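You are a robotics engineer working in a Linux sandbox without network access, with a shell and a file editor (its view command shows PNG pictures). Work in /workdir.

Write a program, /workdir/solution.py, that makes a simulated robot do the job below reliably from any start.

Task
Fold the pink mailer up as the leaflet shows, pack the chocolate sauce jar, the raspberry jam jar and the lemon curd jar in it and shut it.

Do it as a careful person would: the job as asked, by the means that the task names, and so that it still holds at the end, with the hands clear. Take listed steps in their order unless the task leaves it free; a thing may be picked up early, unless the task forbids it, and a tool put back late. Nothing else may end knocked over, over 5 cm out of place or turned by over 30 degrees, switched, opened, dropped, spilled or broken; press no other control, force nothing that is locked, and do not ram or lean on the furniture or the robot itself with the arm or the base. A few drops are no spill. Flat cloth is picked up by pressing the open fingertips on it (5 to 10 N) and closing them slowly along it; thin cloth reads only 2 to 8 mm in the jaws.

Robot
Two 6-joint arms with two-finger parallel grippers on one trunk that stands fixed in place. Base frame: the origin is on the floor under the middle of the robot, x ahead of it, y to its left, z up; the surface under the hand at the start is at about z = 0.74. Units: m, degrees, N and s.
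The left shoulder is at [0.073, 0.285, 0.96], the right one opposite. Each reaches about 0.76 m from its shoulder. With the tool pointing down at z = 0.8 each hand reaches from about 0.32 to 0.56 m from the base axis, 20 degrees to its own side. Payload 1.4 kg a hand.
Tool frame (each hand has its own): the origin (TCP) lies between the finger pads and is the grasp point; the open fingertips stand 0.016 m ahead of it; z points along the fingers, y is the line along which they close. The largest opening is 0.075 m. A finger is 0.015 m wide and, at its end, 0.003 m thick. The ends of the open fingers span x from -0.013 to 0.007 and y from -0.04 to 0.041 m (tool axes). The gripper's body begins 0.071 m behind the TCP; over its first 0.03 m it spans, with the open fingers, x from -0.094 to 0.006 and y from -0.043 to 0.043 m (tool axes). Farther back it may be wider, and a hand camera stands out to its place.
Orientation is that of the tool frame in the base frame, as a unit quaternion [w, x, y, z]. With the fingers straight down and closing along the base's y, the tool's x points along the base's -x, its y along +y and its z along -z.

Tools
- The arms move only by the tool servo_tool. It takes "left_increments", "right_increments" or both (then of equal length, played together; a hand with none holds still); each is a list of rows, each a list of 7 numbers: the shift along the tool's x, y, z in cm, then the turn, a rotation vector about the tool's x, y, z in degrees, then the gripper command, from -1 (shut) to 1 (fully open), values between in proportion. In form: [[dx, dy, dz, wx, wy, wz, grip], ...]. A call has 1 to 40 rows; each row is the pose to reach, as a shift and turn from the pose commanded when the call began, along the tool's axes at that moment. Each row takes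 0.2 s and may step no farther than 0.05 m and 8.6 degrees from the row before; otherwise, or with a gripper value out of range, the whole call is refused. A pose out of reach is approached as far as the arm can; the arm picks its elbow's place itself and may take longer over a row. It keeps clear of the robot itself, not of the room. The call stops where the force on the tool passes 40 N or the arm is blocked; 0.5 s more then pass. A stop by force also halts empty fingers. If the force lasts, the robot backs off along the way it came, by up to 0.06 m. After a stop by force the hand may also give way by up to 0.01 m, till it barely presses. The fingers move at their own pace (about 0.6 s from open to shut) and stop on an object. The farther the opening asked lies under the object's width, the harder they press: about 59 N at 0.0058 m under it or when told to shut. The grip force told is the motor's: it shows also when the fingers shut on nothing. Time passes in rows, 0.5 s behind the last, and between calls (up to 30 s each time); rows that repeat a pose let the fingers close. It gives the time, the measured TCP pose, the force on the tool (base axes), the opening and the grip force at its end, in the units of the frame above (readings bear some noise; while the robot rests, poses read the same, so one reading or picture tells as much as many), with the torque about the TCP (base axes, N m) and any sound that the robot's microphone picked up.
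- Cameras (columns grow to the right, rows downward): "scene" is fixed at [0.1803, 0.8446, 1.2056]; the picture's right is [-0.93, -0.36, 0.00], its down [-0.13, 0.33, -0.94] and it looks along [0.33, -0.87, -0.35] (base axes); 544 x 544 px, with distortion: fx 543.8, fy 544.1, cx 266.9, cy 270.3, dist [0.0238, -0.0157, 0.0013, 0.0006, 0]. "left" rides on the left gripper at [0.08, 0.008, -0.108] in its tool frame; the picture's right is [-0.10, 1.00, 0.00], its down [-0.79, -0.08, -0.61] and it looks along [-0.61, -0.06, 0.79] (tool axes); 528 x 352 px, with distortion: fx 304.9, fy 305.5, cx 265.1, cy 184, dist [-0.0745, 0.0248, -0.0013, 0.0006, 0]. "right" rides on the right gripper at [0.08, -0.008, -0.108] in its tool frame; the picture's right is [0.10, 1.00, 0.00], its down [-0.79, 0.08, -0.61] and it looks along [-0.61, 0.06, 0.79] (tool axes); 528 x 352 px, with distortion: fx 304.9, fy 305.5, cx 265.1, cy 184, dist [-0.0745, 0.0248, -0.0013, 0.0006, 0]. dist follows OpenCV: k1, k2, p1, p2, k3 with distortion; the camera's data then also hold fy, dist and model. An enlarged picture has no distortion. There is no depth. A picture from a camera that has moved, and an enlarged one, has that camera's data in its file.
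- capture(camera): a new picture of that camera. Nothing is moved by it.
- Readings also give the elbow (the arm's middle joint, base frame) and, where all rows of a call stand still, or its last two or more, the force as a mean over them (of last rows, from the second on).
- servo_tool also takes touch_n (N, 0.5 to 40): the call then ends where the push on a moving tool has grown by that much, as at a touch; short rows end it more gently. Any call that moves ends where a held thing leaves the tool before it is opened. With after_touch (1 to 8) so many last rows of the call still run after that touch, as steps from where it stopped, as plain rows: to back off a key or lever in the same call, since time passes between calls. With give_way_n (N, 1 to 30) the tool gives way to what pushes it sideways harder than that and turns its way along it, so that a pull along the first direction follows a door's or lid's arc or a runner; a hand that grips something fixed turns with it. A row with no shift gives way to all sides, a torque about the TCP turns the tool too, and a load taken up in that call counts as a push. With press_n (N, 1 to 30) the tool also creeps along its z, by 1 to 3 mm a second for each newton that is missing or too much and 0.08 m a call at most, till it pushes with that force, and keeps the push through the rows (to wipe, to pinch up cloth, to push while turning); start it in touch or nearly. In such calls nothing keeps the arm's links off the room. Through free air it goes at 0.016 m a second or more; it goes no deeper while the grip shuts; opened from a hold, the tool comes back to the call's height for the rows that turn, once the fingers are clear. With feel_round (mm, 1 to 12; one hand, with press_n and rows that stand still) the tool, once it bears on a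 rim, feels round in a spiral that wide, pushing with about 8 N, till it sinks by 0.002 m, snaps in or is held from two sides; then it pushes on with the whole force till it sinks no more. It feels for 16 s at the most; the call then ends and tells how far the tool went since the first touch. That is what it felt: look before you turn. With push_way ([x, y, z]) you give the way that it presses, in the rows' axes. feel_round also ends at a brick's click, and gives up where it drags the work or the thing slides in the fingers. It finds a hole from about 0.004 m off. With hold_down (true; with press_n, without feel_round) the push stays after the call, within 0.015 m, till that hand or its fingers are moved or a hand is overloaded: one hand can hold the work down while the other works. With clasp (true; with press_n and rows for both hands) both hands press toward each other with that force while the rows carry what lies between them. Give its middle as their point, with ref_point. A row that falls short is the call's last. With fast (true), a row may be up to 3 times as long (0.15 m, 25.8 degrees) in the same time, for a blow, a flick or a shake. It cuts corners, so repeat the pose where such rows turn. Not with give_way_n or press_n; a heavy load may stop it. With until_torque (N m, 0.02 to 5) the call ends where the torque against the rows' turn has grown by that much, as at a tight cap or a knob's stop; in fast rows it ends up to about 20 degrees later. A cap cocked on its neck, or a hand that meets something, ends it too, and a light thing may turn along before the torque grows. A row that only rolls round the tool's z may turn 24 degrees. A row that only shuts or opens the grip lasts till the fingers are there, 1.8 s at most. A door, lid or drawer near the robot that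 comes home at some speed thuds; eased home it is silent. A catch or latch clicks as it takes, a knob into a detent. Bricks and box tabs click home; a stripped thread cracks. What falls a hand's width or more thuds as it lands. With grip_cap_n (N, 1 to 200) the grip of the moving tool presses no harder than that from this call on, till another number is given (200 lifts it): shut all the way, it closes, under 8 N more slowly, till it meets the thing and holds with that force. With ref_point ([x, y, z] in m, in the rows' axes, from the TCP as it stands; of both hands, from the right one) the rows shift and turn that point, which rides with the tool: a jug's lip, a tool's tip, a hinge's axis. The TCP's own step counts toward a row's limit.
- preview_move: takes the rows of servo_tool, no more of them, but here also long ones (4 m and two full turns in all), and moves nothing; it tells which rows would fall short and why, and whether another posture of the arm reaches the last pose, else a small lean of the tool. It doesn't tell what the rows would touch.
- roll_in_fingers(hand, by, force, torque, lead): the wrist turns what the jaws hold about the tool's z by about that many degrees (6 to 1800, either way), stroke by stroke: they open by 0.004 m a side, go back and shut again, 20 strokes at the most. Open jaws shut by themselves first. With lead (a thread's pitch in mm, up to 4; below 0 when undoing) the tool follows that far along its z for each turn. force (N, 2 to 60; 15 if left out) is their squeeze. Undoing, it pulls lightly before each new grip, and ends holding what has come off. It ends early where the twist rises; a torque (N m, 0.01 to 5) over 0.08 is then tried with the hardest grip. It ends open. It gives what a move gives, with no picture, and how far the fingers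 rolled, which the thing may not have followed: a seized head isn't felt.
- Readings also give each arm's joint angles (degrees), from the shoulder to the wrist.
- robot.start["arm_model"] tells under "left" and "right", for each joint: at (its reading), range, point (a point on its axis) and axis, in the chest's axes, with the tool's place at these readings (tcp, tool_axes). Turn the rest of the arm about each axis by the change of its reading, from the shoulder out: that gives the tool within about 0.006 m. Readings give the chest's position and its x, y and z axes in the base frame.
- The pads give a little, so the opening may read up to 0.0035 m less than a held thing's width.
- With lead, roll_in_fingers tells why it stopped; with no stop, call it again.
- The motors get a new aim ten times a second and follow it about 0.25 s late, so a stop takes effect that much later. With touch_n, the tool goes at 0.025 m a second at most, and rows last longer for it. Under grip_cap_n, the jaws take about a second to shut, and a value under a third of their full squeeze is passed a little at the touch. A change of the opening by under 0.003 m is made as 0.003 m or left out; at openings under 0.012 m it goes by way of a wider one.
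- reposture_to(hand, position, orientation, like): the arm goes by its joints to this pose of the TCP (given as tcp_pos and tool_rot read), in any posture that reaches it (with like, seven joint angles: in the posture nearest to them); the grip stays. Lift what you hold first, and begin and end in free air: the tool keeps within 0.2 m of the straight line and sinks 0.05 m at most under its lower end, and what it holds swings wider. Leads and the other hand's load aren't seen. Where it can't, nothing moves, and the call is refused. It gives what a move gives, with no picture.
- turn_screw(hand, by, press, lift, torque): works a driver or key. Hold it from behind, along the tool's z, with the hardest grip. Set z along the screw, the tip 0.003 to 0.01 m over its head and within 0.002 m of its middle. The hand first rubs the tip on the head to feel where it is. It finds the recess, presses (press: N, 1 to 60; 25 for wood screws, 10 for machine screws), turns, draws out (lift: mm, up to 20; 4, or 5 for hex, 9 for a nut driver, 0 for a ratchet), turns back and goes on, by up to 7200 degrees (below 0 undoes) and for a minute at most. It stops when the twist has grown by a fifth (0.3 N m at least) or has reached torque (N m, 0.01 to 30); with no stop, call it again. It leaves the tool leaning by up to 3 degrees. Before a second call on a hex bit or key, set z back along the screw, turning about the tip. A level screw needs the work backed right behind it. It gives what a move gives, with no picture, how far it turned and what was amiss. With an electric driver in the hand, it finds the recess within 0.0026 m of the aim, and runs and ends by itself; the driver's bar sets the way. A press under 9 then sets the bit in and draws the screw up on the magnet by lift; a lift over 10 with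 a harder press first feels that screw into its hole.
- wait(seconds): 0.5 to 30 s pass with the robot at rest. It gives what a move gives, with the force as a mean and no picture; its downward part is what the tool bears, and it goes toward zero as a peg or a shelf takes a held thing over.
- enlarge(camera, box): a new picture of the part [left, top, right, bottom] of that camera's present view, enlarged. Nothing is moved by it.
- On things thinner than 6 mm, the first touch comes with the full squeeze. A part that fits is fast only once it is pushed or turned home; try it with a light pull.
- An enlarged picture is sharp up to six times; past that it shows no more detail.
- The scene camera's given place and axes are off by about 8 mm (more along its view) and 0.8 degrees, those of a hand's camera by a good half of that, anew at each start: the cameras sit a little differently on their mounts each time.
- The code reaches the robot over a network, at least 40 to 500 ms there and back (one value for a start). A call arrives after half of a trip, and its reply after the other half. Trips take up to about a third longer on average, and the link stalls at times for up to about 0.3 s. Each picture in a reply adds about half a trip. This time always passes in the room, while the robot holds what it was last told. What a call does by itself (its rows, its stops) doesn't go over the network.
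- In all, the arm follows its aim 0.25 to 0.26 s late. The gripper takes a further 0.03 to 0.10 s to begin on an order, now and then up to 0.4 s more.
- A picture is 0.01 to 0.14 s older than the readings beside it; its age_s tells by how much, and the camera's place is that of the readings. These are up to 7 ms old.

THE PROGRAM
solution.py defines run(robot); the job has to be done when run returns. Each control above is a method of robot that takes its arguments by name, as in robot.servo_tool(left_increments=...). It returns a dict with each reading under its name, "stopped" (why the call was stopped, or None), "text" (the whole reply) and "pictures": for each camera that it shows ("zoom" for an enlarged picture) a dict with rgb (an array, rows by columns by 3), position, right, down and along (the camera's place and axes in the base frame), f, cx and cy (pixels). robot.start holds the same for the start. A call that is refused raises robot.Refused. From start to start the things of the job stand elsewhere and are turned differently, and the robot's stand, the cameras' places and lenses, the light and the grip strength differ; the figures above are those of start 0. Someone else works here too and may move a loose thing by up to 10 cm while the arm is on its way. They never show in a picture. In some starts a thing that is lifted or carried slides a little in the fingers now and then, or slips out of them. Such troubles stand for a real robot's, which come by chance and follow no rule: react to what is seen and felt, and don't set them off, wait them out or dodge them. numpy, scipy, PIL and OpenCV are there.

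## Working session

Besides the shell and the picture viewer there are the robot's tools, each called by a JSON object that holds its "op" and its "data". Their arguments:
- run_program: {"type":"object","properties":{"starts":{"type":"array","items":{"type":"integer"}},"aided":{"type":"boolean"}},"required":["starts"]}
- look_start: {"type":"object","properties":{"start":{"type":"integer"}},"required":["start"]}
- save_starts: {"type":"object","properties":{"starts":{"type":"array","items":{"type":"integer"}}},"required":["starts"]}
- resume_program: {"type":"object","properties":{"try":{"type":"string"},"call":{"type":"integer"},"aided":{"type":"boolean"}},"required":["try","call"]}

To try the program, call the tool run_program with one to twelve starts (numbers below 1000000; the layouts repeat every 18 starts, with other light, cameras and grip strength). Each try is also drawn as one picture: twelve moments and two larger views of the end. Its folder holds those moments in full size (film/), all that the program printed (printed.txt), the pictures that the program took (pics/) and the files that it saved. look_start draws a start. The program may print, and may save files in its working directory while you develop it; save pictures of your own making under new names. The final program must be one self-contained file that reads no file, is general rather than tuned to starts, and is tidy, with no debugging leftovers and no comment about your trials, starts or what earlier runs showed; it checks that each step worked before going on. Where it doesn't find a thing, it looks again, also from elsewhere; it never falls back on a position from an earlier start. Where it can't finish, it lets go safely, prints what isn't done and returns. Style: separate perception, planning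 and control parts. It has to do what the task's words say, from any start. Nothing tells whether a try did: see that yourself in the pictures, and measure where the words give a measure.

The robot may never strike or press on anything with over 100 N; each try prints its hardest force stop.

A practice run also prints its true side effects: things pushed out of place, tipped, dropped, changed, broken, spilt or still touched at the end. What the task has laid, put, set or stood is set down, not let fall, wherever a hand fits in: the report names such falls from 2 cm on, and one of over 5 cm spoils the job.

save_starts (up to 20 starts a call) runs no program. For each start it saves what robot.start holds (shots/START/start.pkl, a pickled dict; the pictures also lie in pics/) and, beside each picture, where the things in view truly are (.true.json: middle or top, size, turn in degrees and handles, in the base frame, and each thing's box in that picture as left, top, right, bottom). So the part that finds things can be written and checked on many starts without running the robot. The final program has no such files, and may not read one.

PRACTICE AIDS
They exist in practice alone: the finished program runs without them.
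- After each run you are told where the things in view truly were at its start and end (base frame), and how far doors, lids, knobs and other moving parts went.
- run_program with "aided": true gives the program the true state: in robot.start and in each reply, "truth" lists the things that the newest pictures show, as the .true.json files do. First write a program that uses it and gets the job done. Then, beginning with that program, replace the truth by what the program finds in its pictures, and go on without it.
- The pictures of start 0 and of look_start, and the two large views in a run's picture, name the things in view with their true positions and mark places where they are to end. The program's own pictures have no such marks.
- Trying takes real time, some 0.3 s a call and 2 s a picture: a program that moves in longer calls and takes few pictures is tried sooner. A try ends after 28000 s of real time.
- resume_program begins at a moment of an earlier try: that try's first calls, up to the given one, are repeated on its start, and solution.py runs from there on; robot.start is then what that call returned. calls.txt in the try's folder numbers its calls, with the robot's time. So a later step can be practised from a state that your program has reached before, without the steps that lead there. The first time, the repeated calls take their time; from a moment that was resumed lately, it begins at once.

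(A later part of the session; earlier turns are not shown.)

{"op": "run_program", "data": {"starts": [10], "aided": true}}

```text
start 10: the program ran to its end; ended at 3 s after 12 calls; force stops 0; side effects: none; picture: runs/002_start10/film.png
truly, at the start (base frame, m): pink mailer middle [0.257, -0.124, 0.741], turned -98.0 degrees; chocolate sauce jar middle [0.477, -0.53, 0.759], turned -128.0 degrees; pink mailer inside top [0.261, -0.124, 0.743], turned -98.0 degrees; raspberry jam jar middle [0.398, 0.117, 0.759], turned 70.0 degrees; lemon curd jar middle [0.627, -0.243, 0.759], turned 54.0 degrees; pink mailer left outer wall middle [0.277, 0.01, 0.741], turned to -0.0 degrees (shut 90.0, open 0.0); pink mailer left wall top middle [0.282, 0.044, 0.741], turned to 0.0 degrees (shut 90.0, open 0.0); pink mailer right inner wall middle [0.227, -0.326, 0.741], turned to 0.0 degrees (shut 90.0, open 0.0); pink mailer left inner wall middle [0.287, 0.078, 0.741], turned to 0.0 degrees (shut 90.0, open 0.0); pink mailer right wall top middle [0.232, -0.292, 0.741], turned to 0.0 degrees (shut 90.0, open 0.0); pink mailer left back ear middle [0.361, -0.013, 0.741], turned to 0.0 degrees (shut 90.0, open 0.0); pink mailer left front ear middle [0.189, 0.012, 0.741], turned to -0.0 degrees (shut 90.0, open 0.0); pink mailer right outer wall middle [0.237, -0.257, 0.741], turned to -0.0 degrees (shut 90.0, open 0.0); pink mailer right back ear middle [0.324, -0.26, 0.741], turned to 0.0 degrees (shut 90.0, open 0.0); pink mailer right lid wing middle [0.413, -0.264, 0.741], turned to 0.0 degrees (shut 90.0, open 0.0); pink mailer back wall middle [0.344, -0.137, 0.741], turned to -0.0 degrees (shut 90.0, open 0.0)
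truly, at the end (base frame, m): pink mailer middle [0.257, -0.124, 0.741], turned -98.0 degrees; chocolate sauce jar middle [0.477, -0.53, 0.759], turned -128.0 degrees; pink mailer inside top [0.261, -0.124, 0.743], turned -98.0 degrees; raspberry jam jar middle [0.398, 0.117, 0.759], turned 70.0 degrees; lemon curd jar middle [0.627, -0.243, 0.759], turned 54.0 degrees; pink mailer left outer wall middle [0.277, 0.01, 0.741], turned to -0.0 degrees (shut 90.0, open 0.0); pink mailer left wall top middle [0.282, 0.044, 0.741], turned to 0.0 degrees (shut 90.0, open 0.0); pink mailer right inner wall middle [0.227, -0.326, 0.741], turned to 0.0 degrees (shut 90.0, open 0.0); pink mailer left inner wall middle [0.287, 0.078, 0.741], turned to 0.0 degrees (shut 90.0, open 0.0); pink mailer right wall top middle [0.232, -0.292, 0.741], turned to 0.0 degrees (shut 90.0, open 0.0); pink mailer left back ear middle [0.361, -0.013, 0.741], turned to 0.0 degrees (shut 90.0, open 0.0); pink mailer left front ear middle [0.189, 0.012, 0.741], turned to -0.0 degrees (shut 90.0, open 0.0); pink mailer right outer wall middle [0.237, -0.257, 0.741], turned to -0.0 degrees (shut 90.0, open 0.0); pink mailer right back ear middle [0.324, -0.26, 0.741], turned to 0.0 degrees (shut 90.0, open 0.0); pink mailer right lid wing middle [0.413, -0.264, 0.741], turned to 0.0 degrees (shut 90.0, open 0.0); pink mailer back wall middle [0.344, -0.137, 0.741], turned to -0.0 degrees (shut 90.0, open 0.0)
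truly, parts that move: pink mailer left outer wall turns from 90 (shut) to 0 (open) degrees: -0 at the start, -0 to -0 on the way, -0 at the end; pink mailer left wall top turns from 90 (shut) to 0 (open) degrees: 0 at the start, 0 to 0 on the way, 0 at the end; pink mailer right inner wall turns from 90 (shut) to 0 (open) degrees: 0 at the start, 0 to 0 on the way, 0 at the end; pink mailer left inner wall turns from 90 (shut) to 0 (open) degrees: 0 at the start, 0 to 0 on the way, 0 at the end; pink mailer right wall top turns from 90 (shut) to 0 (open) degrees: 0 at the start, 0 to 0 on the way, 0 at the end; pink mailer left back ear turns from 90 (shut) to 0 (open) degrees: 0 at the start, 0 to 0 on the way, 0 at the end; pink mailer left front ear turns from 90 (shut) to 0 (open) degrees: -0 at the start, -0 to -0 on the way, -0 at the end; pink mailer right outer wall turns from 90 (shut) to 0 (open) degrees: -0 at the start, -0 to -0 on the way, -0 at the end
5.8, 'cx': 841.7, 'cy': 1033.0, 'age_s': 0.127} 5.74 times; it has an f, cx and cy of its own
4 (544, 544, 3) {'position': array([-0.0784, -0.1211,  2.1561]), 'right': array([-0.017 , -0.9999,  0.    ]), 'down': array([-0.947 ,  0.0161, -0.3208]), 'along': array([ 0.3208, -0.0054, -0.9471]), 'f': 3404.6, 'cx': 1416.5, 'cy': 776.4, 'age_s': 0.132} 5.75 times; it has an f, cx and cy of its own
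5 (544, 544, 3) {'position': array([-0.0784, -0.1211,  2.1561]), 'right': array([-0.017 , -0.9999,  0.    ]), 'down': array([-0.947 ,  0.0161, -0.3208]), 'along': array([ 0.3208, -0.0054, -0.9471]), 'f': 3398.6, 'cx': 1100.1, 'cy': 804.1, 'age_s': 0.122} 5.74 times; it has an f, cx and cy of its own
6 (544, 544, 3) {'position': array([-0.0784, -0.1211,  2.1561]), 'right': array([-0.017 , -0.9999,  0.    ]), 'down': array([-0.947 ,  0.0161, -0.3208]), 'along': array([ 0.3208, -0.0054, -0.9471]), 'f': 3392.8, 'cx': 841.4, 'cy': 832.1, 'age_s': 0.127} 5.73 times; it has an f, cx and cy of its own
7 (544, 544, 3) {'position': array([-0.0784, -0.1211,  2.1561]), 'right': array([-0.017 , -0.9999,  0.    ]), 'down': array([-0.947 ,  0.0161, -0.3208]), 'along': array([ 0.3208, -0.0054, -0.9471]), 'f': 3407.4, 'cx': 1389.1, 'cy': 633.3, 'age_s': 0.108} 5.76 times; it has an f, cx and cy of its own
8 (544, 544, 3) {'position': array([-0.0784, -0.1211,  2.1561]), 'right': array([-0.017 , -0.9999,  0.    ]), 'down': array([-0.947 ,  0.0161, -0.3208]), 'along': array([ 0.3208, -0.0054, -0.9471]), 'f': 3398.6, 'cx': 1071.5, 'cy': 661.0, 'age_s': 0.132} 5.74 times; it has an f, cx and cy of its own
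9 (544, 544, 3) {'position': array([-0.0784, -0.1211,  2.1561]), 'right': array([-0.017 , -0.9999,  0.    ]), 'down': array([-0.947 ,  0.0161, -0.3208]), 'along': array([ 0.3208, -0.0054, -0.9471]), 'f': 3392.8, 'cx': 812.9, 'cy': 688.9, 'age_s': 0.113} 5.73 times; it has an f, cx and cy of its own
10 (544, 544, 3) {'position': array([-0.0784, -0.1211,  2.1561]), 'right': array([-0.017 , -0.9999,  0.    ]), 'down': array([-0.947 ,  0.0161, -0.3208]), 'along': array([ 0.3208, -0.0054, -0.9471]), 'f': 1464.3, 'cx': 289.1, 'cy': 235.8, 'age_s': 0.127} 2.47 times; it has an f, cx and cy of its own
11 (544, 544, 3) {'position': array([-0.0784, -0.1211,  2.1561]), 'right': array([-0.017 , -0.9999,  0.    ]), 'down': array([-0.947 ,  0.0161, -0.3208]), 'along': array([ 0.3208, -0.0054, -0.9471]), 'f': 2299.5, 'cx': 260.0, 'cy': 350.8, 'age_s': 0.108} 3.89 times; it has an f, cx and cy of its own
```

```bash
cd /workdir; ls -R runs | head -60; head -c 1500 runs/002_start10/printed.txt; cat runs/002_start10/calls.txt; python3 -c "
from PIL import Image
import glob
fs=sorted(glob.glob('runs/002_start10/pics/*zoom.png'))
print(fs)
W=Image.new('RGB',(544*3,544*3))
for j in range(9):
    W.paste(Image.open(fs[j+1]),((j%3)*544,(j//3)*544))
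W.save('w/leaf.png')
"
```

```text
runs:
002_start10

runs/002_start10:
calls.txt
film
film.png
pics
printed.txt
solution.py

runs/002_start10/film:
00_0s.png
01_0s.png
02_0s.png
03_0s.png
04_0s.png
05_0s.png
06_3s.png
07_3s.png
08_3s.png
09_3s.png
10_3s.png
11_3s.png

runs/002_start10/pics:
000_left.json
000_left.png
000_right.json
000_right.png
000_scene.json
000_scene.png
001_zoom.json
001_zoom.png
002_zoom.json
002_zoom.png
003_zoom.json
003_zoom.png
004_zoom.json
004_zoom.png
005_zoom.json
005_zoom.png
006_zoom.json
006_zoom.png
007_zoom.json
007_zoom.png
008_zoom.json
008_zoom.png
009_zoom.json
009_zoom.png
010_zoom.json
010_zoom.png
011_zoom.json
011_zoom.png
012_zoom.json
012_zoom.png
['Refused', 'start']
0 (544, 544, 3) {'position': array([-0.0784, -0.1211,  2.1561]), 'right': array([-0.017 , -0.9999,  0.    ]), 'down': array([-0.947 ,  0.0161, -0.3208]), 'along': array([ 0.3208, -0.0054, -0.9471]), 'f': 1539.3, 'cx': 691.8, 'cy': 532.5, 'age_s': 0.108} 2.60 times; it has an f, cx and cy of its own
1 (544, 544, 3) {'position': array([-0.0784, -0.1211,  2.1561]), 'right': array([-0.017 , -0.9999,  0.    ]), 'down': array([-0.947 ,  0.0161, -0.3208]), 'along': array([ 0.3208, -0.0054, -0.9471]), 'f': 3407.4, 'cx': 1502.9, 'cy': 977.3, 'age_s': 0.109} 5.76 times; it has an f, cx and cy of its own
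2 (544, 544, 3) {'position': array([-0.0784, -0.1211,  2.1561]), 'right': array([-0.017 , -0.9999,  0.    ]), 'down': array([-0.947 ,  0.0161, -0.3208]), 'along': array([ 0.3208, -0.0054, -0.9471]), 'f': 3398.6, 'cx': 1128.7, 'cy': 976.0, 'age_s': 0.123} 5.74 times; it has an f, cx and cy of its own
3 (544, 544, 3) {'position': array([-0.0784, -0.1211,  2.1561]), 'right': array([-0.017 , -0.9999,  0.    ]), 'down': array([-0.947 ,  0.0161, -0.3208]), 'along': array([ 0.3208, -0.0054, -0.9471]), 'f': 3395.8, 'cx': 841.7, 'cy': 1033.0, 'age_s': 0.127} 5.74 times; it has an f, cx and cy of its own
4 (544, 544, 3) {'position': array([-0.0784, -0.1211,  2.1561]), 'right': array([-0.017 , -0.9999,  0.    ]), 'down': array([-0.947 ,  0.0161, -0.3208]), 'along': array([ 0.3208, -0.0054, -0.9471]), 'f': 3404.6, 'cx': 1416.5, 'cy': 776.4, 'age_s': 0.132} 5.75 times; it has an1 0.1 s enlarge
2 0.4 s enlarge
3 0.7 s enlarge
4 1.0 s enlarge
5 1.2 s enlarge
6 1.5 s enlarge
7 1.8 s enlarge
8 2.1 s enlarge
9 2.4 s enlarge
10 2.7 s enlarge
11 2.9 s enlarge
12 3.2 s enlarge
['runs/002_start10/pics/001_zoom.png', 'runs/002_start10/pics/002_zoom.png', 'runs/002_start10/pics/003_zoom.png', 'runs/002_start10/pics/004_zoom.png', 'runs/002_start10/pics/005_zoom.png', 'runs/002_start10/pics/006_zoom.png', 'runs/002_start10/pics/007_zoom.png', 'runs/002_start10/pics/008_zoom.png', 'runs/002_start10/pics/009_zoom.png', 'runs/002_start10/pics/010_zoom.png', 'runs/002_start10/pics/011_zoom.png', 'runs/002_start10/pics/012_zoom.png']
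```

View /workdir/w/leaf.png

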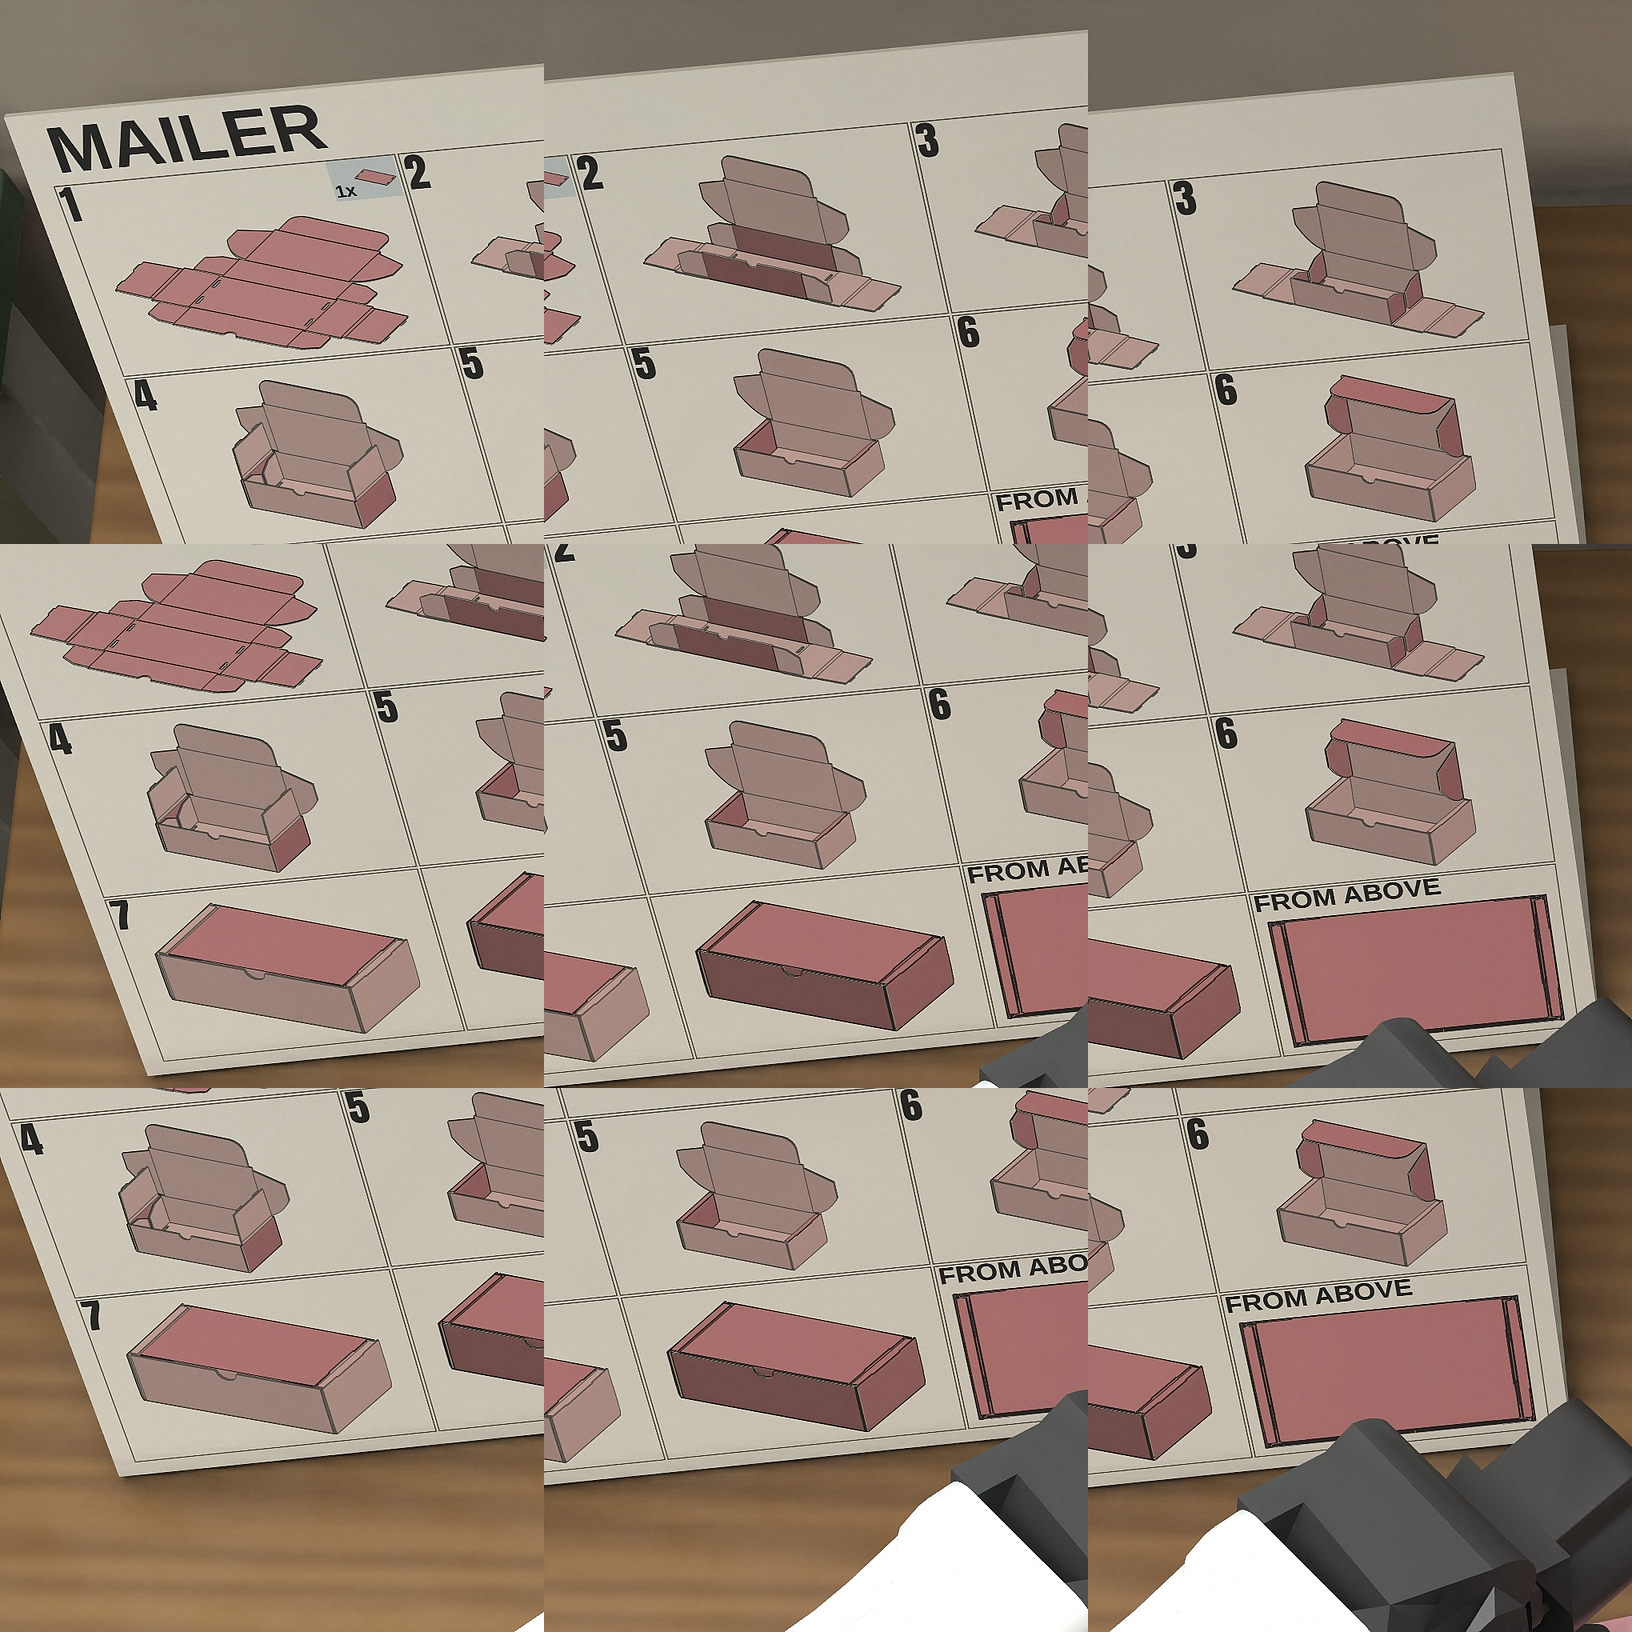

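```bash
cd /workdir; python3 - <<'E'
import json,pickle,numpy as np,collections
acc=collections.defaultdict(list)
for i in range(18):
    th={}
    for c in ('scene','left','right'):
        for t in json.load(open(f'shots/{i}/pics/000_{c}.true.json'))['things']:
            th[t['name']]=t
    m=th['pink mailer']
    # refine yaw
    c=np.array(m['centre'][:2]); a=np.radians(m['yaw'])
    if 'pink mailer left inner wall' in th:
        d=c-np.array(th['pink mailer left inner wall']['handles'][0][:2]); a=np.arctan2(d[1],d[0])
    R=np.array([[np.cos(a),np.sin(a)],[-np.sin(a),np.cos(a)]])
    for n,t in th.items():
        if 'jar' in n:
            continue
        for k in ('centre','pivot','top'):
            if k in t: acc[n,k].append(R@(np.array(t[k][:2])-c))
        if 'handles' in t: acc[n,'handle'].append(R@(np.array(t['handles'][0][:2])-c))
        if 'axis' in t: acc[n,'axis'].append(R@np.array(t['axis'][:2])/1000)
    print(i,[ (n[:4],np.round(R@(np.array(th[n]['centre'][:2])-c),3).tolist()) for n in th if 'jar' in n])
for k in sorted(acc): print(k[0][12:],k[1],np.round(np.mean(acc[k],0)*1000,1),len(acc[k]))
E
python3 -c "
from PIL import Image
W=Image.new('RGB',(544*2,544))
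for j in range(2):
    W.paste(Image.open(f'runs/002_start10/pics/0{11+j}_zoom.png'),(j*544,0))
W.save('w/a.png')
"
```

```text
0 [('choc', [0.214, 0.217]), ('rasp', [-0.286, -0.055]), ('lemo', [0.099, 0.297])]
1 [('choc', [0.323, 0.044]), ('rasp', [-0.228, 0.253]), ('lemo', [0.359, 0.133])]
2 [('choc', [0.249, 0.16]), ('rasp', [-0.274, -0.0]), ('lemo', [0.369, 0.016])]
3 [('choc', [0.212, 0.175]), ('rasp', [-0.404, 0.19]), ('lemo', [0.046, 0.378])]
4 [('choc', [0.27, 0.103]), ('rasp', [-0.148, 0.25]), ('lemo', [0.277, 0.251])]
5 [('choc', [0.319, 0.106]), ('rasp', [-0.305, 0.136]), ('lemo', [0.324, -0.139])]
6 [('choc', [0.335, 0.076]), ('rasp', [-0.269, 0.237]), ('lemo', [0.23, 0.201])]
7 [('choc', [0.187, 0.15]), ('rasp', [-0.382, -0.042]), ('lemo', [0.156, 0.257])]
8 [('choc', [0.194, 0.141]), ('rasp', [-0.329, 0.217]), ('lemo', [0.15, 0.368])]
9 [('choc', [0.233, 0.169]), ('rasp', [-0.342, 0.118]), ('lemo', [0.172, 0.27])]
10 [('choc', [0.37, 0.277]), ('rasp', [-0.259, 0.105]), ('lemo', [0.064, 0.383])]
11 [('choc', [0.287, 0.037]), ('rasp', [-0.264, 0.154]), ('lemo', [0.238, 0.129])]
12 [('choc', [0.26, 0.084]), ('rasp', [-0.312, 0.239]), ('lemo', [0.261, 0.007])]
13 [('choc', [0.309, -0.039]), ('rasp', [-0.276, -0.065]), ('lemo', [0.213, 0.123])]
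14 [('choc', [0.307, 0.277]), ('rasp', [-0.197, 0.076]), ('lemo', [0.292, 0.179])]
15 [('choc', [0.176, 0.145]), ('rasp', [-0.21, 0.238]), ('lemo', [0.424, 0.109])]
16 [('choc', [0.317, -0.015]), ('rasp', [-0.134, 0.259]), ('lemo', [0.333, 0.123])]
17 [('choc', [0.366, 0.108]), ('rasp', [-0.311, 0.394]), ('lemo', [0.296, 0.051])]
 centre [0. 0.] 18
back wall axis [ 1. -0.] 15
back wall centre [ 0.  88.2] 15
back wall pivot [-0.2 56.4] 15
front wall axis [-1. -0.] 15
front wall centre [ -0.1 -87.9] 15
front wall pivot [ -0.1 -56.7] 15
inside top [-0.2  4. ] 18
left back ear axis [0. 1.] 16
left back ear centre [-125.1   86.8] 16
left back ear handle [-144.5   82.8] 16
left back ear pivot [-99.9  88.7] 16
left front ear axis [0. 1.] 16
left front ear centre [-125.   -86.7] 16
left front ear handle [-144.6  -82.8] 16
left front ear pivot [-100.1  -88.7] 16
left inner wall axis [0. 1.] 18
left inner wall centre [-2.042e+02  1.000e-01] 18
left inner wall handle [-227.5    0. ] 18
left inner wall pivot [-1.731e+02  1.000e-01] 18
left lid wing axis [-0.  1.] 13
left lid wing centre [-115.3  174.9] 13
left lid wing handle [-138.1  186.1] 13
left lid wing pivot [-92.1 172.8] 13
left outer wall axis [0. 1.] 18
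left outer wall centre [-135.   -0.] 18
left outer wall pivot [-1.035e+02 -1.000e-01] 18
left wall top axis [0. 1.] 18
left wall top centre [-169.9    0. ] 18
left wall top pivot [-166.5    0. ] 18
lid axis [ 1. -0.] 8
lid centre [  0.  174.3] 8
lid pivot [ -0.  119.4] 8
right back ear axis [-0. -1.] 9
right back ear centre [124.8  86.4] 9
right back ear handle [144.5  82.4] 9
right back ear pivot [100.   88.4] 9
right front ear axis [-0. -1.] 13
right front ear centre [124.8 -86.9] 13
right front ear handle [144.2 -82.9] 13
right front ear pivot [ 99.7 -88.9] 13
right inner wall axis [-0. -1.] 9
right inner wall centre [203.9  -0.5] 9
right inner wall handle [227.1  -0.6] 9
right inner wall pivot [172.8  -0.4] 9
right lid wing axis [-0. -1.] 3
right lid wing centre [115.6 174.3] 3
right lid wing handle [138.2 185.2] 3
right lid wing pivot [ 92.1 172.3] 3
right outer wall axis [-0. -1.] 15
right outer wall centre [134.7  -0.2] 15
right outer wall pivot [103.1  -0.3] 15
right wall top axis [-0. -1.] 10
right wall top centre [169.8  -0.3] 10
right wall top pivot [165.9  -0.5] 10
tuck flap axis [ 1. -0.] 2
tuck flap centre [  0.6 256.9] 2
tuck flap handle [  0.7 277.3] 2
tuck flap pivot [1.000e-01 2.293e+02] 2
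```

View /workdir/w/a.png

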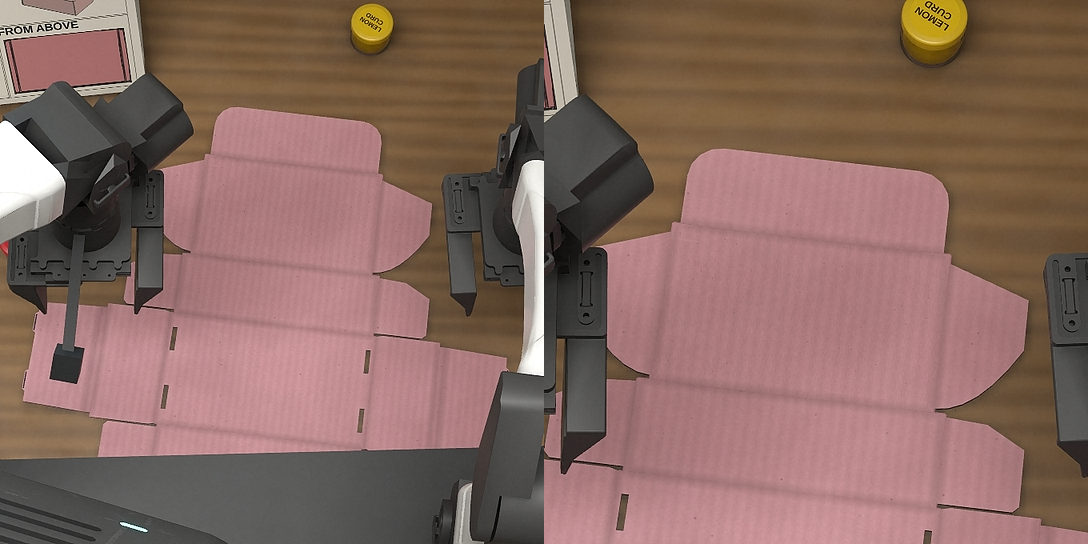

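```bash
cd /workdir
cat > solution.py <<'E'
import numpy as np, pickle, os, sys
def run(robot):
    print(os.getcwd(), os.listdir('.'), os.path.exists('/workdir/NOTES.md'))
    r=robot.servo_tool(left_increments=[[0,0,k,0,0,0,-1] for k in range(1,11)])
    print(r.keys()); print(r['text']); print(r['pictures'].keys()); print(r['truth'])
    r=robot.wait(seconds=1)
    print(r['text'])
    r=robot.preview_move(left_increments=[[-40,0,0,0,0,0,-1]])
    print(r['text'])
    r=robot.servo_tool(left_increments=[[0,0,k*.5,0,0,0,-1] for k in range(1,30)],touch_n=4)
    print(r['text'])
    r=robot.servo_tool(left_increments=[[0,0,0,0,0,0,-1] for k in range(1,5)])
    print(r['text'])
    r=robot.servo_tool(left_increments=[[0,0,0,0,0,0,-1] for k in range(1,15)],press_n=10,hold_down=True)
    print(r['text'])
    r=robot.servo_tool(left_increments=[[0,0,-k,0,0,0,-1] for k in range(1,11)])
    print(r['text'])
    r=robot.capture(camera='left')
    print(r['text'],r.keys())
E
```

```text
(no output)
```

{"op": "run_program", "data": {"starts": [9], "aided": true}}

```text
start 9: the program ran to its end; ended at 19 s after 8 calls; force stops 0; side effects: none; picture: runs/003_start9/film.png
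truly, at the start (base frame, m): pink mailer middle [0.32, 0.003, 0.741], turned -96.0 degrees; chocolate sauce jar middle [0.465, -0.246, 0.759], turned 82.0 degrees; pink mailer inside top [0.324, 0.003, 0.743], turned -96.0 degrees; raspberry jam jar middle [0.472, 0.331, 0.759], turned -133.0 degrees; lemon curd jar middle [0.571, -0.195, 0.759], turned -107.0 degrees; pink mailer left outer wall middle [0.333, 0.137, 0.741], turned to -0.0 degrees (shut 90.0, open 0.0); pink mailer left wall top middle [0.337, 0.172, 0.741], turned to 0.0 degrees (shut 90.0, open 0.0); pink mailer left front ear middle [0.246, 0.136, 0.741], turned to -0.0 degrees (shut 90.0, open 0.0); pink mailer left inner wall middle [0.341, 0.206, 0.741], turned to 0.0 degrees (shut 90.0, open 0.0); pink mailer left back ear middle [0.419, 0.119, 0.741], turned to 0.0 degrees (shut 90.0, open 0.0); pink mailer front wall middle [0.232, 0.012, 0.741], turned to 0.0 degrees (shut 90.0, open 0.0); pink mailer back wall middle [0.407, -0.006, 0.741], turned to -0.0 degrees (shut 90.0, open 0.0); pink mailer left lid wing middle [0.505, 0.1, 0.741], turned to 0.0 degrees (shut 90.0, open 0.0); pink mailer right inner wall middle [0.299, -0.2, 0.741], turned to 0.0 degrees (shut 90.0, open 0.0); pink mailer lid middle [0.493, -0.015, 0.741], turned to -0.0 degrees (shut 90.0, open 0.0); pink mailer right wall top middle [0.302, -0.166, 0.741], turned to 0.0 degrees (shut 90.0, open 0.0)
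truly, at the end (base frame, m): pink mailer middle [0.32, 0.003, 0.742], turned -96.0 degrees; chocolate sauce jar middle [0.465, -0.246, 0.759], turned 82.0 degrees; pink mailer inside top [0.324, 0.003, 0.743], turned -96.0 degrees; raspberry jam jar middle [0.472, 0.331, 0.759], turned -133.0 degrees; lemon curd jar middle [0.571, -0.195, 0.759], turned -107.0 degrees; pink mailer left outer wall middle [0.333, 0.137, 0.742], turned to -0.0 degrees (shut 90.0, open 0.0); pink mailer left wall top middle [0.337, 0.172, 0.742], turned to 0.2 degrees (shut 90.0, open 0.0); pink mailer left front ear middle [0.246, 0.136, 0.742], turned to 0.0 degrees (shut 90.0, open 0.0); pink mailer left inner wall middle [0.341, 0.206, 0.742], turned to -0.0 degrees (shut 90.0, open 0.0); pink mailer left back ear middle [0.419, 0.119, 0.742], turned to 0.0 degrees (shut 90.0, open 0.0); pink mailer front wall middle [0.232, 0.012, 0.742], turned to 0.0 degrees (shut 90.0, open 0.0); pink mailer back wall middle [0.407, -0.006, 0.742], turned to -0.0 degrees (shut 90.0, open 0.0); pink mailer left lid wing middle [0.505, 0.1, 0.742], turned to 0.0 degrees (shut 90.0, open 0.0); pink mailer lid middle [0.493, -0.015, 0.742], turned to -0.0 degrees (shut 90.0, open 0.0); pink mailer right front ear middle [0.221, -0.112, 0.742], turned to -0.0 degrees (shut 90.0, open 0.0); pink mailer right outer wall middle [0.306, -0.131, 0.742], turned to -0.0 degrees (shut 90.0, open 0.0)
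truly, parts that move: pink mailer left outer wall turns from 90 (shut) to 0 (open) degrees: -0 at the start, -0 to -0 on the way, -0 at the end; pink mailer left wall top turns from 90 (shut) to 0 (open) degrees: 0 at the start, 0 to 0.2 on the way, 0.2 at the end; pink mailer left front ear turns from 90 (shut) to 0 (open) degrees: -0 at the start, -0 to -0 on the way, 0 at the end; pink mailer left inner wall turns from 90 (shut) to 0 (open) degrees: 0 at the start, 0 to 0 on the way, -0 at the end; pink mailer left back ear turns from 90 (shut) to 0 (open) degrees: 0 at the start, 0 to 0 on the way, 0 at the end; pink mailer front wall turns from 90 (shut) to 0 (open) degrees: 0 at the start, 0 to 0 on the way, 0 at the end; pink mailer back wall turns from 90 (shut) to 0 (open) degrees: -0 at the start, -0 to -0 on the way, -0 at the end; pink mailer left lid wing turns from 90 (shut) to 0 (open) degrees: 0 at the start, 0 to 0 on the way, 0 at the end
04]
left_contact_force: [0.0, 0.1, 1.1]
left_mean force: [0.0, -0.03, 0.17]
left_moment: [0.03, 0.03, 0.02]
left_gripper_width: 0.0
left_grasp_force: 42.8
left_joint angles: [28.1, 29.9, 0.0, 120.6, 29.4, 90.6, 28.3]
left_elbow: [0.194, 0.2291, 1.1889]
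right_tcp_pos: [0.2554, -0.4707, 0.9511]
right_tool_rot: [0.001, 0.0, 1.0, -0.005]
right_contact_force: [-0.1, 0.7, 0.9]
right_mean force: [-0.11, -0.05, -0.28]
right_moment: [0.02, 0.0, 0.0]
right_gripper_width: 0.075
right_grasp_force: 0.0
right_joint angles: [-35.3, 4.8, 0.0, 106.2, 68.6, 90.4, -35.2]
right_elbow: [0.094, -0.3239, 1.2231]
left joints allow a turn about the tool's z of: [150.0, -90.0]
chest position: [0.0003, 0.0001, 0.96]
chest axes: [[1.0, 0.0, 0.0], [0.0, 1.0, 0.0], [0.0, 0.0, 1.0]]
time: 15.9
left_tcp_pos: [0.3033, 0.1488, 0.7588]
left_tool_rot: [0.002, -0.002, 1.0, 0.005]
left_contact_force: [-1.3, 1.1, 11.4]
left_mean force: [-0.89, 0.66, 8.88]
left_still pressing with: 10
left_moment: [0.02, -0.05, 0.0]
left_gripper_width: 0.0
left_grasp_force: 42.9
left_joint angles: [28.0, 31.0, 0.0, 120.6, 28.5, 90.6, 28.3]
left_elbow: [0.198, 0.227, 1.1859]
right_tcp_pos: [0.2554, -0.4707, 0.9511]
right_tool_rot: [0.001, 0.0, 1.0, -0.005]
right_contact_force: [-0.7, 0.1, 0.5]
right_mean force: [0.06, -0.02, 0.14]
right_moment: [0.02, 0.0, 0.0]
right_gripper_width: 0.075
right_grasp_force: 0.1
right_joint angles: [-35.2, 4.8, 0.0, 106.2, 68.6, 90.4, -35.2]
right_elbow: [0.094, -0.3239, 1.2231]
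left joints allow a turn about the tool's z of: [150.0, -90.0]
chest position: [0.0002, 0.0001, 0.96]
chest axes: [[1.0, 0.0, 0.0001], [0.0, 1.0, 0.0], [-0.0001, 0.0, 1.0]]
time: 18.6
left_tcp_pos: [0.3011, 0.1491, 0.8421]
left_tool_rot: [-0.002, -0.002, 1.0, 0.006]
left_contact_force: [0.0, -1.0, 0.0]
left_moment: [0.01, 0.0, -0.02]
left_gripper_width: 0.0
left_grasp_force: 43.3
left_joint angles: [28.2, 19.1, 0.0, 114.9, 46.5, 90.6, 28.4]
left_elbow: [0.154, 0.2501, 1.2088]
right_tcp_pos: [0.2554, -0.4707, 0.9511]
right_tool_rot: [0.001, 0.0, 1.0, -0.005]
right_contact_force: [-0.2, 0.4, 0.8]
right_moment: [-0.01, -0.04, 0.02]
right_gripper_width: 0.075
right_grasp_force: 0.0
right_joint angles: [-35.2, 4.8, 0.0, 106.2, 68.6, 90.4, -35.2]
right_elbow: [0.094, -0.3239, 1.2231]
left joints allow a turn about the tool's z of: [150.0, -90.0]
chest position: [0.0003, 0.0001, 0.96]
chest axes: [[1.0, 0.0, 0.0], [0.0, 1.0, 0.0], [0.0, 0.0, 1.0]]
taken dict_keys(['stopped', 'text', 'taken', 'truth', 'pictures'])
```

```bash
cd /workdir; grep -v -E '^(right_|chest|left_elbow|left_mom|left_grasp|left joints)' runs/003_start9/printed.txt | cut -c1-700 | head -52; ls runs/003_start9/pics
```

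```text
/workdir/runs/003_start9 ['.link', 'solution.py', 'printed.txt', 'pics'] True
dict_keys(['stopped', 'text', 'time', 'left_tcp_pos', 'left_tool_rot', 'left_contact_force', 'left_moment', 'left_gripper_width', 'left_grasp_force', 'left_joint angles', 'left_elbow', 'right_tcp_pos', 'right_tool_rot', 'right_contact_force', 'right_moment', 'right_gripper_width', 'right_grasp_force', 'right_joint angles', 'right_elbow', "left joints allow a turn about the tool's z of", 'chest position', 'chest axes', 'truth', 'pictures'])
time: 2.6
left_tcp_pos: [0.3028, 0.147, 0.9094]
left_tool_rot: [0.004, -0.003, 1.0, 0.004]
left_contact_force: [0.6, -0.1, 0.8]
left_gripper_width: 0.0
left_joint angles: [28.3, 13.4, 0.0, 105.7, 60.8, 90.6, 28.6]
dict_keys([])
[{'name': 'pink mailer', 'centre': [0.32, 0.003, 0.741], 'size': [0.206, 0.113, 0.003], 'yaw': -96.0, 'tilt': 0, 'foot_top_z': [0.74, 0.743]}, {'name': 'chocolate sauce jar', 'centre': [0.465, -0.246, 0.759], 'size': [0.044, 0.044, 0.039], 'yaw': 82.0, 'tilt': 0, 'foot_top_z': [0.74, 0.779]}, {'name': 'pink mailer inside', 'top': [0.324, 0.003, 0.743], 'size': [0.162, 0.086], 'yaw': -96.0}, {'name': 'raspberry jam jar', 'centre': [0.472, 0.331, 0.759], 'size': [0.044, 0.044, 0.039], 'yaw': -133.0, 'tilt': 0, 'foot_top_z': [0.74, 0.779]}, {'name': 'lemon curd jar', 'centre': [0.571, -0.195, 0.759], 'size': [0.044, 0.044, 0.039], 'yaw': -107.0, 'tilt': 0, 'foot_top_z': [0.74, 0.779]}, {'name':
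time: 4.3
left_tcp_pos: [0.3026, 0.1468, 0.9095]
left_tool_rot: [0.004, -0.003, 1.0, 0.004]
left_contact_force: [0.0, -0.1, 1.1]
left_mean force: [-0.08, -0.05, 0.28]
left_gripper_width: 0.0
left_joint angles: [28.4, 13.4, 0.0, 105.7, 60.8, 90.6, 28.7]
left hand would fall short: row 1 (row 1: joint 4 at its end (1 is at the shoulder); short by 0.216 m and 0.0 degrees; no clear posture reaches the last pose from here)
time: 10.9
left_tcp_pos: [0.3033, 0.1484, 0.7644]
left_tool_rot: [0.003, -0.002, 1.0, 0.004]
left_contact_force: [0.1, 0.4, 0.2]
left_gripper_width: 0.0
left_joint angles: [28.1, 29.9, 0.0, 120.6, 29.4, 90.6, 28.3]
time: 12.4
left_tcp_pos: [0.3034, 0.1485, 0.7644]
left_tool_rot: [0.003, -0.002, 1.0, 0.004]
left_contact_force: [0.0, 0.1, 1.1]
left_mean force: [0.0, -0.03, 0.17]
left_gripper_width: 0.0
left_joint angles: [28.1, 29.9, 0.0, 120.6, 29.4, 90.6, 28.3]
time: 15.9
left_tcp_pos: [0.3033, 0.1488, 0.7588]
left_tool_rot: [0.002, -0.002, 1.0, 0.005]
left_contact_force: [-1.3, 1.1, 11.4]
left_mean force: [-0.89, 0.66, 8.88]
left_still pressing with: 10
left_gripper_width: 0.0
left_joint angles: [28.0, 31.0, 0.0, 120.6, 28.5, 90.6, 28.3]
time: 18.6
left_tcp_pos: [0.3011, 0.1491, 0.8421]
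left_tool_rot: [-0.002, -0.002, 1.0, 0.006]
left_contact_force: [0.0, -1.0, 0.0]
left_gripper_width: 0.0
left_joint angles: [28.2, 19.1, 0.0, 114.9, 46.5, 90.6, 28.4]
taken dict_keys(['stopped', 'text', 'taken', 'truth', 'pictures'])
000_left.json
000_left.png
000_right.json
000_right.png
000_scene.json
000_scene.png
010_left.json
010_left.png
```

View /workdir/runs/003_start9/film.png

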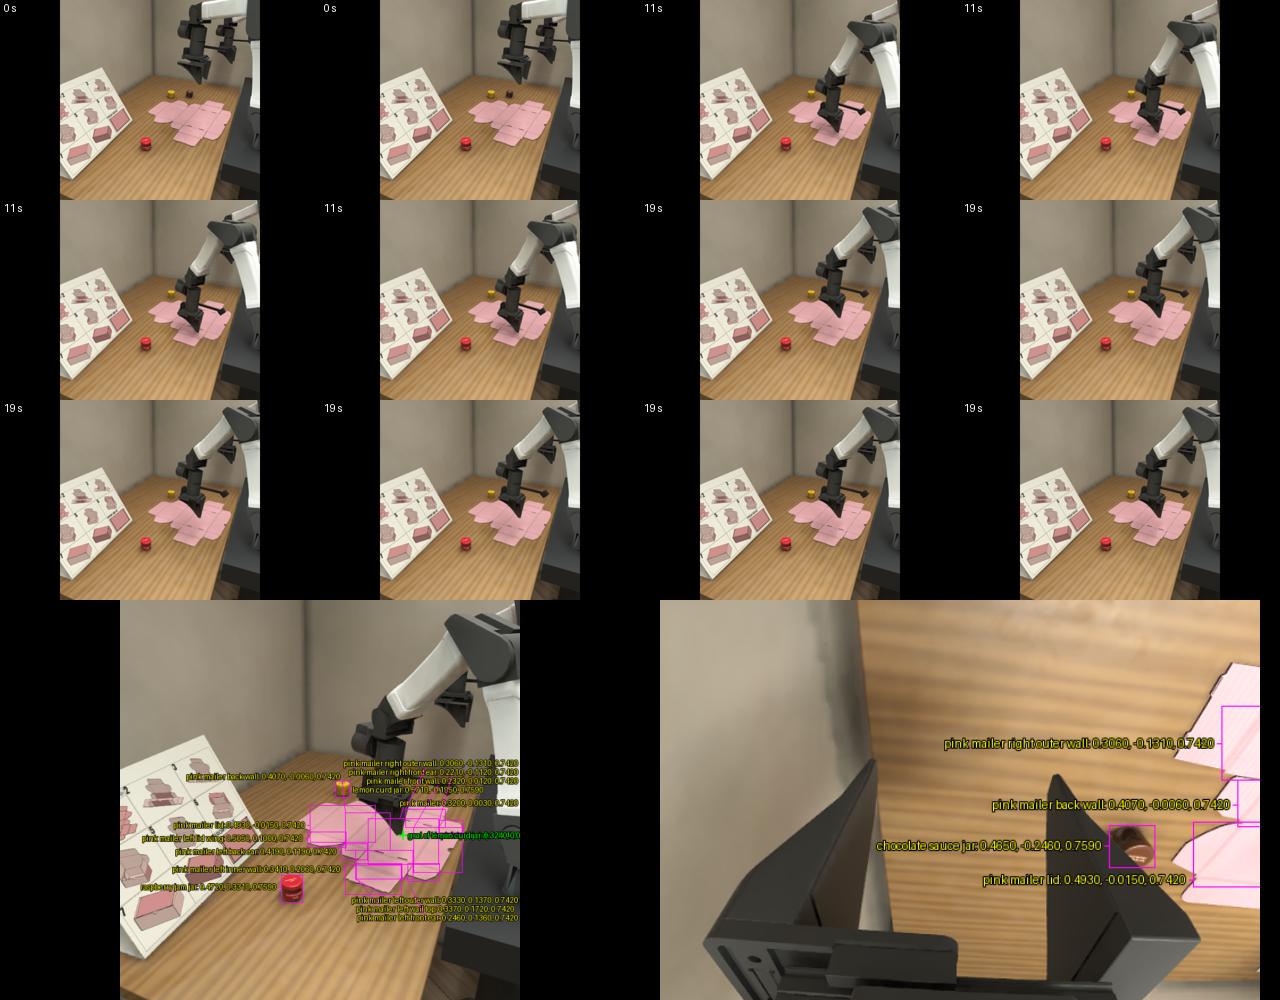

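```bash
cd /workdir; mkdir -p dev
cat > dev/lib0.py <<'E'
import numpy as np, pickle, json
from scipy.spatial.transform import Rotation as Rot, Slerp
np.set_printoptions(precision=4,suppress=True,linewidth=160)
def T(R=np.eye(3),p=(0,0,0)):
    M=np.eye(4); M[:3,:3]=R; M[:3,3]=p; return M
def rv(v,deg=True): return Rot.from_rotvec(np.array(v,float),degrees=deg).as_matrix()
def Rz(a): return rv([0,0,a])
def Rx(a): return rv([a,0,0])
def Ry(a): return rv([0,a,0])
def inv(M): return T(M[:3,:3].T,-M[:3,:3].T@M[:3,3])
def ang(R): return np.degrees(Rot.from_matrix(R).magnitude())
def unit(v): v=np.array(v,float); return v/np.linalg.norm(v)
DOWN=np.diag([-1.,1,-1])
def read(r,h):
    q=r[h+'_tool_rot']; return T(Rot.from_quat([q[1],q[2],q[3],q[0]]).as_matrix(),r[h+'_tcp_pos'])
def interp(A,B,s):
    return T(A[:3,:3]@rv(Rot.from_matrix(A[:3,:3].T@B[:3,:3]).as_rotvec()*s,False),A[:3,3]*(1-s)+B[:3,3]*s)
def densify(A,way,step=.03,turn=7):
    out=[]
    for B in way:
        n=max(1,int(np.ceil(max(np.linalg.norm(B[:3,3]-A[:3,3])/step,ang(A[:3,:3].T@B[:3,:3])/turn)-1e-6)))
        out+=[interp(A,B,(k+1)/n) for k in range(n)]; A=B
    return out
class Kin:
    def __init__(s,start,h):
        m=start['arm_model'][h]; idx=[0,1,3,4,5,6]
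        s.c=np.array(start['chest position'])
        s.at=np.array(m['at'])[idx]; s.rng=np.array(m['range'])[idx]
        s.pt=np.array(m['point'])[idx]+s.c; s.ax=np.array([unit(a) for a in np.array(m['axis'])[idx]])
        s.M=T(Rot.from_matrix(np.array(m['tool_axes']).T).as_matrix(),np.array(m['tcp'])+s.c)
    def fk(s,q,full=False):
        A=np.eye(4); P=[];X=[]
        for i in range(6):
            P.append(A[:3,:3]@s.pt[i]+A[:3,3]); X.append(A[:3,:3]@s.ax[i])
            R=rv(s.ax[i]*(q[i]-s.at[i])); A=A@T(R,s.pt[i]-R@s.pt[i])
        return (A@s.M,np.array(P),np.array(X)) if full else A@s.M
    def ik(s,G,q=None,it=40):
        q=np.array(s.at if q is None else q,float)
        for _ in range(it):
            A,P,X=s.fk(q,True)
            e=np.r_[G[:3,3]-A[:3,3],.2*Rot.from_matrix(G[:3,:3]@A[:3,:3].T).as_rotvec()]
            if np.linalg.norm(e)<2e-4: break
            J=np.r_[np.cross(X,A[:3,3]-P).T,.2*X.T]
            d=np.degrees(np.linalg.solve(J.T@J+1e-5*np.eye(6),J.T@e)); d*=min(1,20/np.abs(d).max())
            q=np.clip(q+d,s.rng[:,0],s.rng[:,1])
        return q,np.linalg.norm(e)
class Bot:
    def __init__(s,robot,state=None):
        s.r=robot; s.last=robot.start
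        if state is None:
            s.cmd={h:read(s.last,h) for h in('left','right')}
            s.grip={h:s.last[h+'_gripper_width']/.075*2-1 for h in('left','right')}
            s.grip={h:float(np.clip(g,-1,1)) for h,g in s.grip.items()}
        else: s.cmd,s.grip=state
        s.truth={}; s.see(s.last); s.n=0
    def see(s,r):
        for t in r.get('truth',[]): s.truth[t['name'].replace('pink mailer ','')]=t
    def pose(s,h): return read(s.last,h)
    def q(s,h): return np.array(s.last[h+'_joint angles'])[[0,1,3,4,5,6]]
    def move(s,left=None,right=None,gl=None,gr=None,step=.03,turn=7,hold=0,**kw):
        ways={}
        for h,w,g in(('left',left,gl),('right',right,gr)):
            if g is not None:
                s.grip[h]=g
                if w is None: w=[s.cmd[h]]
            if w is not None:
                if not isinstance(w,list): w=[w]
                ways[h]=densify(s.cmd[h],w,step,turn)
        n=max(len(w) for w in ways.values())+hold
        for h in ways: ways[h]+=[ways[h][-1]]*(n-len(ways[h]))
        for k in range(0,n,40):
            a={}
            for h,w in ways.items():
                I=inv(s.cmd[h])
                a[h+'_increments']=[[*map(float,(I@P)[:3,3]*100),*map(float,Rot.from_matrix((I@P)[:3,:3]).as_rotvec(degrees=True)),float(s.grip[h])] for P in w[k:k+40]]
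            r=s.r.servo_tool(**a,**kw); s.last=r; s.see(r); s.n+=1
            for h,w in ways.items(): s.cmd[h]=w[k:k+40][-1]
            if r['stopped']:
                print('STOP',r['stopped'])
                for h in ways: s.cmd[h]=s.pose(h)
                break
            extra=[l for l in r['text'].split('\n') if not any(l.startswith(x) for x in('time','left_','right_','chest','left joints','right joints'))]
            if extra: print('   >',extra)
        return r
    def wait(s,t):
        s.last=s.r.wait(seconds=t); s.see(s.last); s.n+=1
    def cap(s,c):
        r=s.r.capture(camera=c); s.see(r); s.n+=1; return r['pictures'][c]
    def zoom(s,c,box):
        r=s.r.enlarge(camera=c,box=[int(b) for b in box]); s.see(r); s.n+=1; return r['pictures']['zoom']
    def mailer(s):
        m=s.truth['pink mailer']; return T(Rz(m['yaw']),[*m['centre'][:2],.74])
    def angles(s):
        return ' '.join(''.join(w[0] for w in t['name'].split()[2:])+':%.0f'%t['now'] for t in s.last.get('truth',[]) if 'now' in t and abs(t['now'])>.6)
    def rep(s,tag,h,M=None):
        M=s.mailer() if M is None else M
        P=s.pose(h); m=s.truth['pink mailer']
        tip=(inv(M)@P@[0,0,.016,1])[:3]*1000; c=(inv(M)@s.cmd[h]@[0,0,.016,1])[:3]*1000
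        print(f'#{s.n}',tag,h[0],'tip',tip.round(1),'cmd',c.round(1),'F',(M[:3,:3].T@s.last[h+'_contact_force']).round(1),'w',s.last[h+'_gripper_width'],'|',m['centre'],m['yaw'],m['tilt'],s.angles())
def project(p,X):
    X=np.atleast_2d(X)-p['position']; z=X@p['along']; x=X@p['right']/z; y=X@p['down']/z
    d=p.get('dist'); 
    if d is not None:
        k1,k2,p1,p2,k3=d; r2=x*x+y*y; k=1+k1*r2+k2*r2**2+k3*r2**3
        x,y=x*k+2*p1*x*y+p2*(r2+2*x*x),y*k+p1*(r2+2*y*y)+2*p2*x*y
    return np.c_[p['f']*x+p['cx'],p.get('fy',p['f'])*y+p['cy']]
E
cat > solution.py <<'E'
import sys; sys.path.insert(0,'/workdir/dev')
from lib0 import *
def run(robot):
    b=Bot(robot); M=b.mailer()
    out=[]
    b.move(left=T(Rz(30)@DOWN,[.3,.45,1.0]),right=T(DOWN,[.27,-.45,1.0]))
    p=b.cap('scene')
    for c in [(0,0),(-.16,0),(.16,0),(0,.2),(-.1,.12),(.1,.12),(0,-.06)]:
        u=project(p,(M@[*c,0,1])[:3])[0]
        out.append(b.zoom('scene',[u[0]-47,u[1]-47,u[0]+47,u[1]+47]))
    u=project(p,(M@[0,.07,0,1])[:3])[0]
    out.append(b.zoom('scene',[u[0]-120,u[1]-120,u[0]+120,u[1]+120]))
    pickle.dump((out,b.truth),open('z.pkl','wb'))
E
```

```text
(no output)
```

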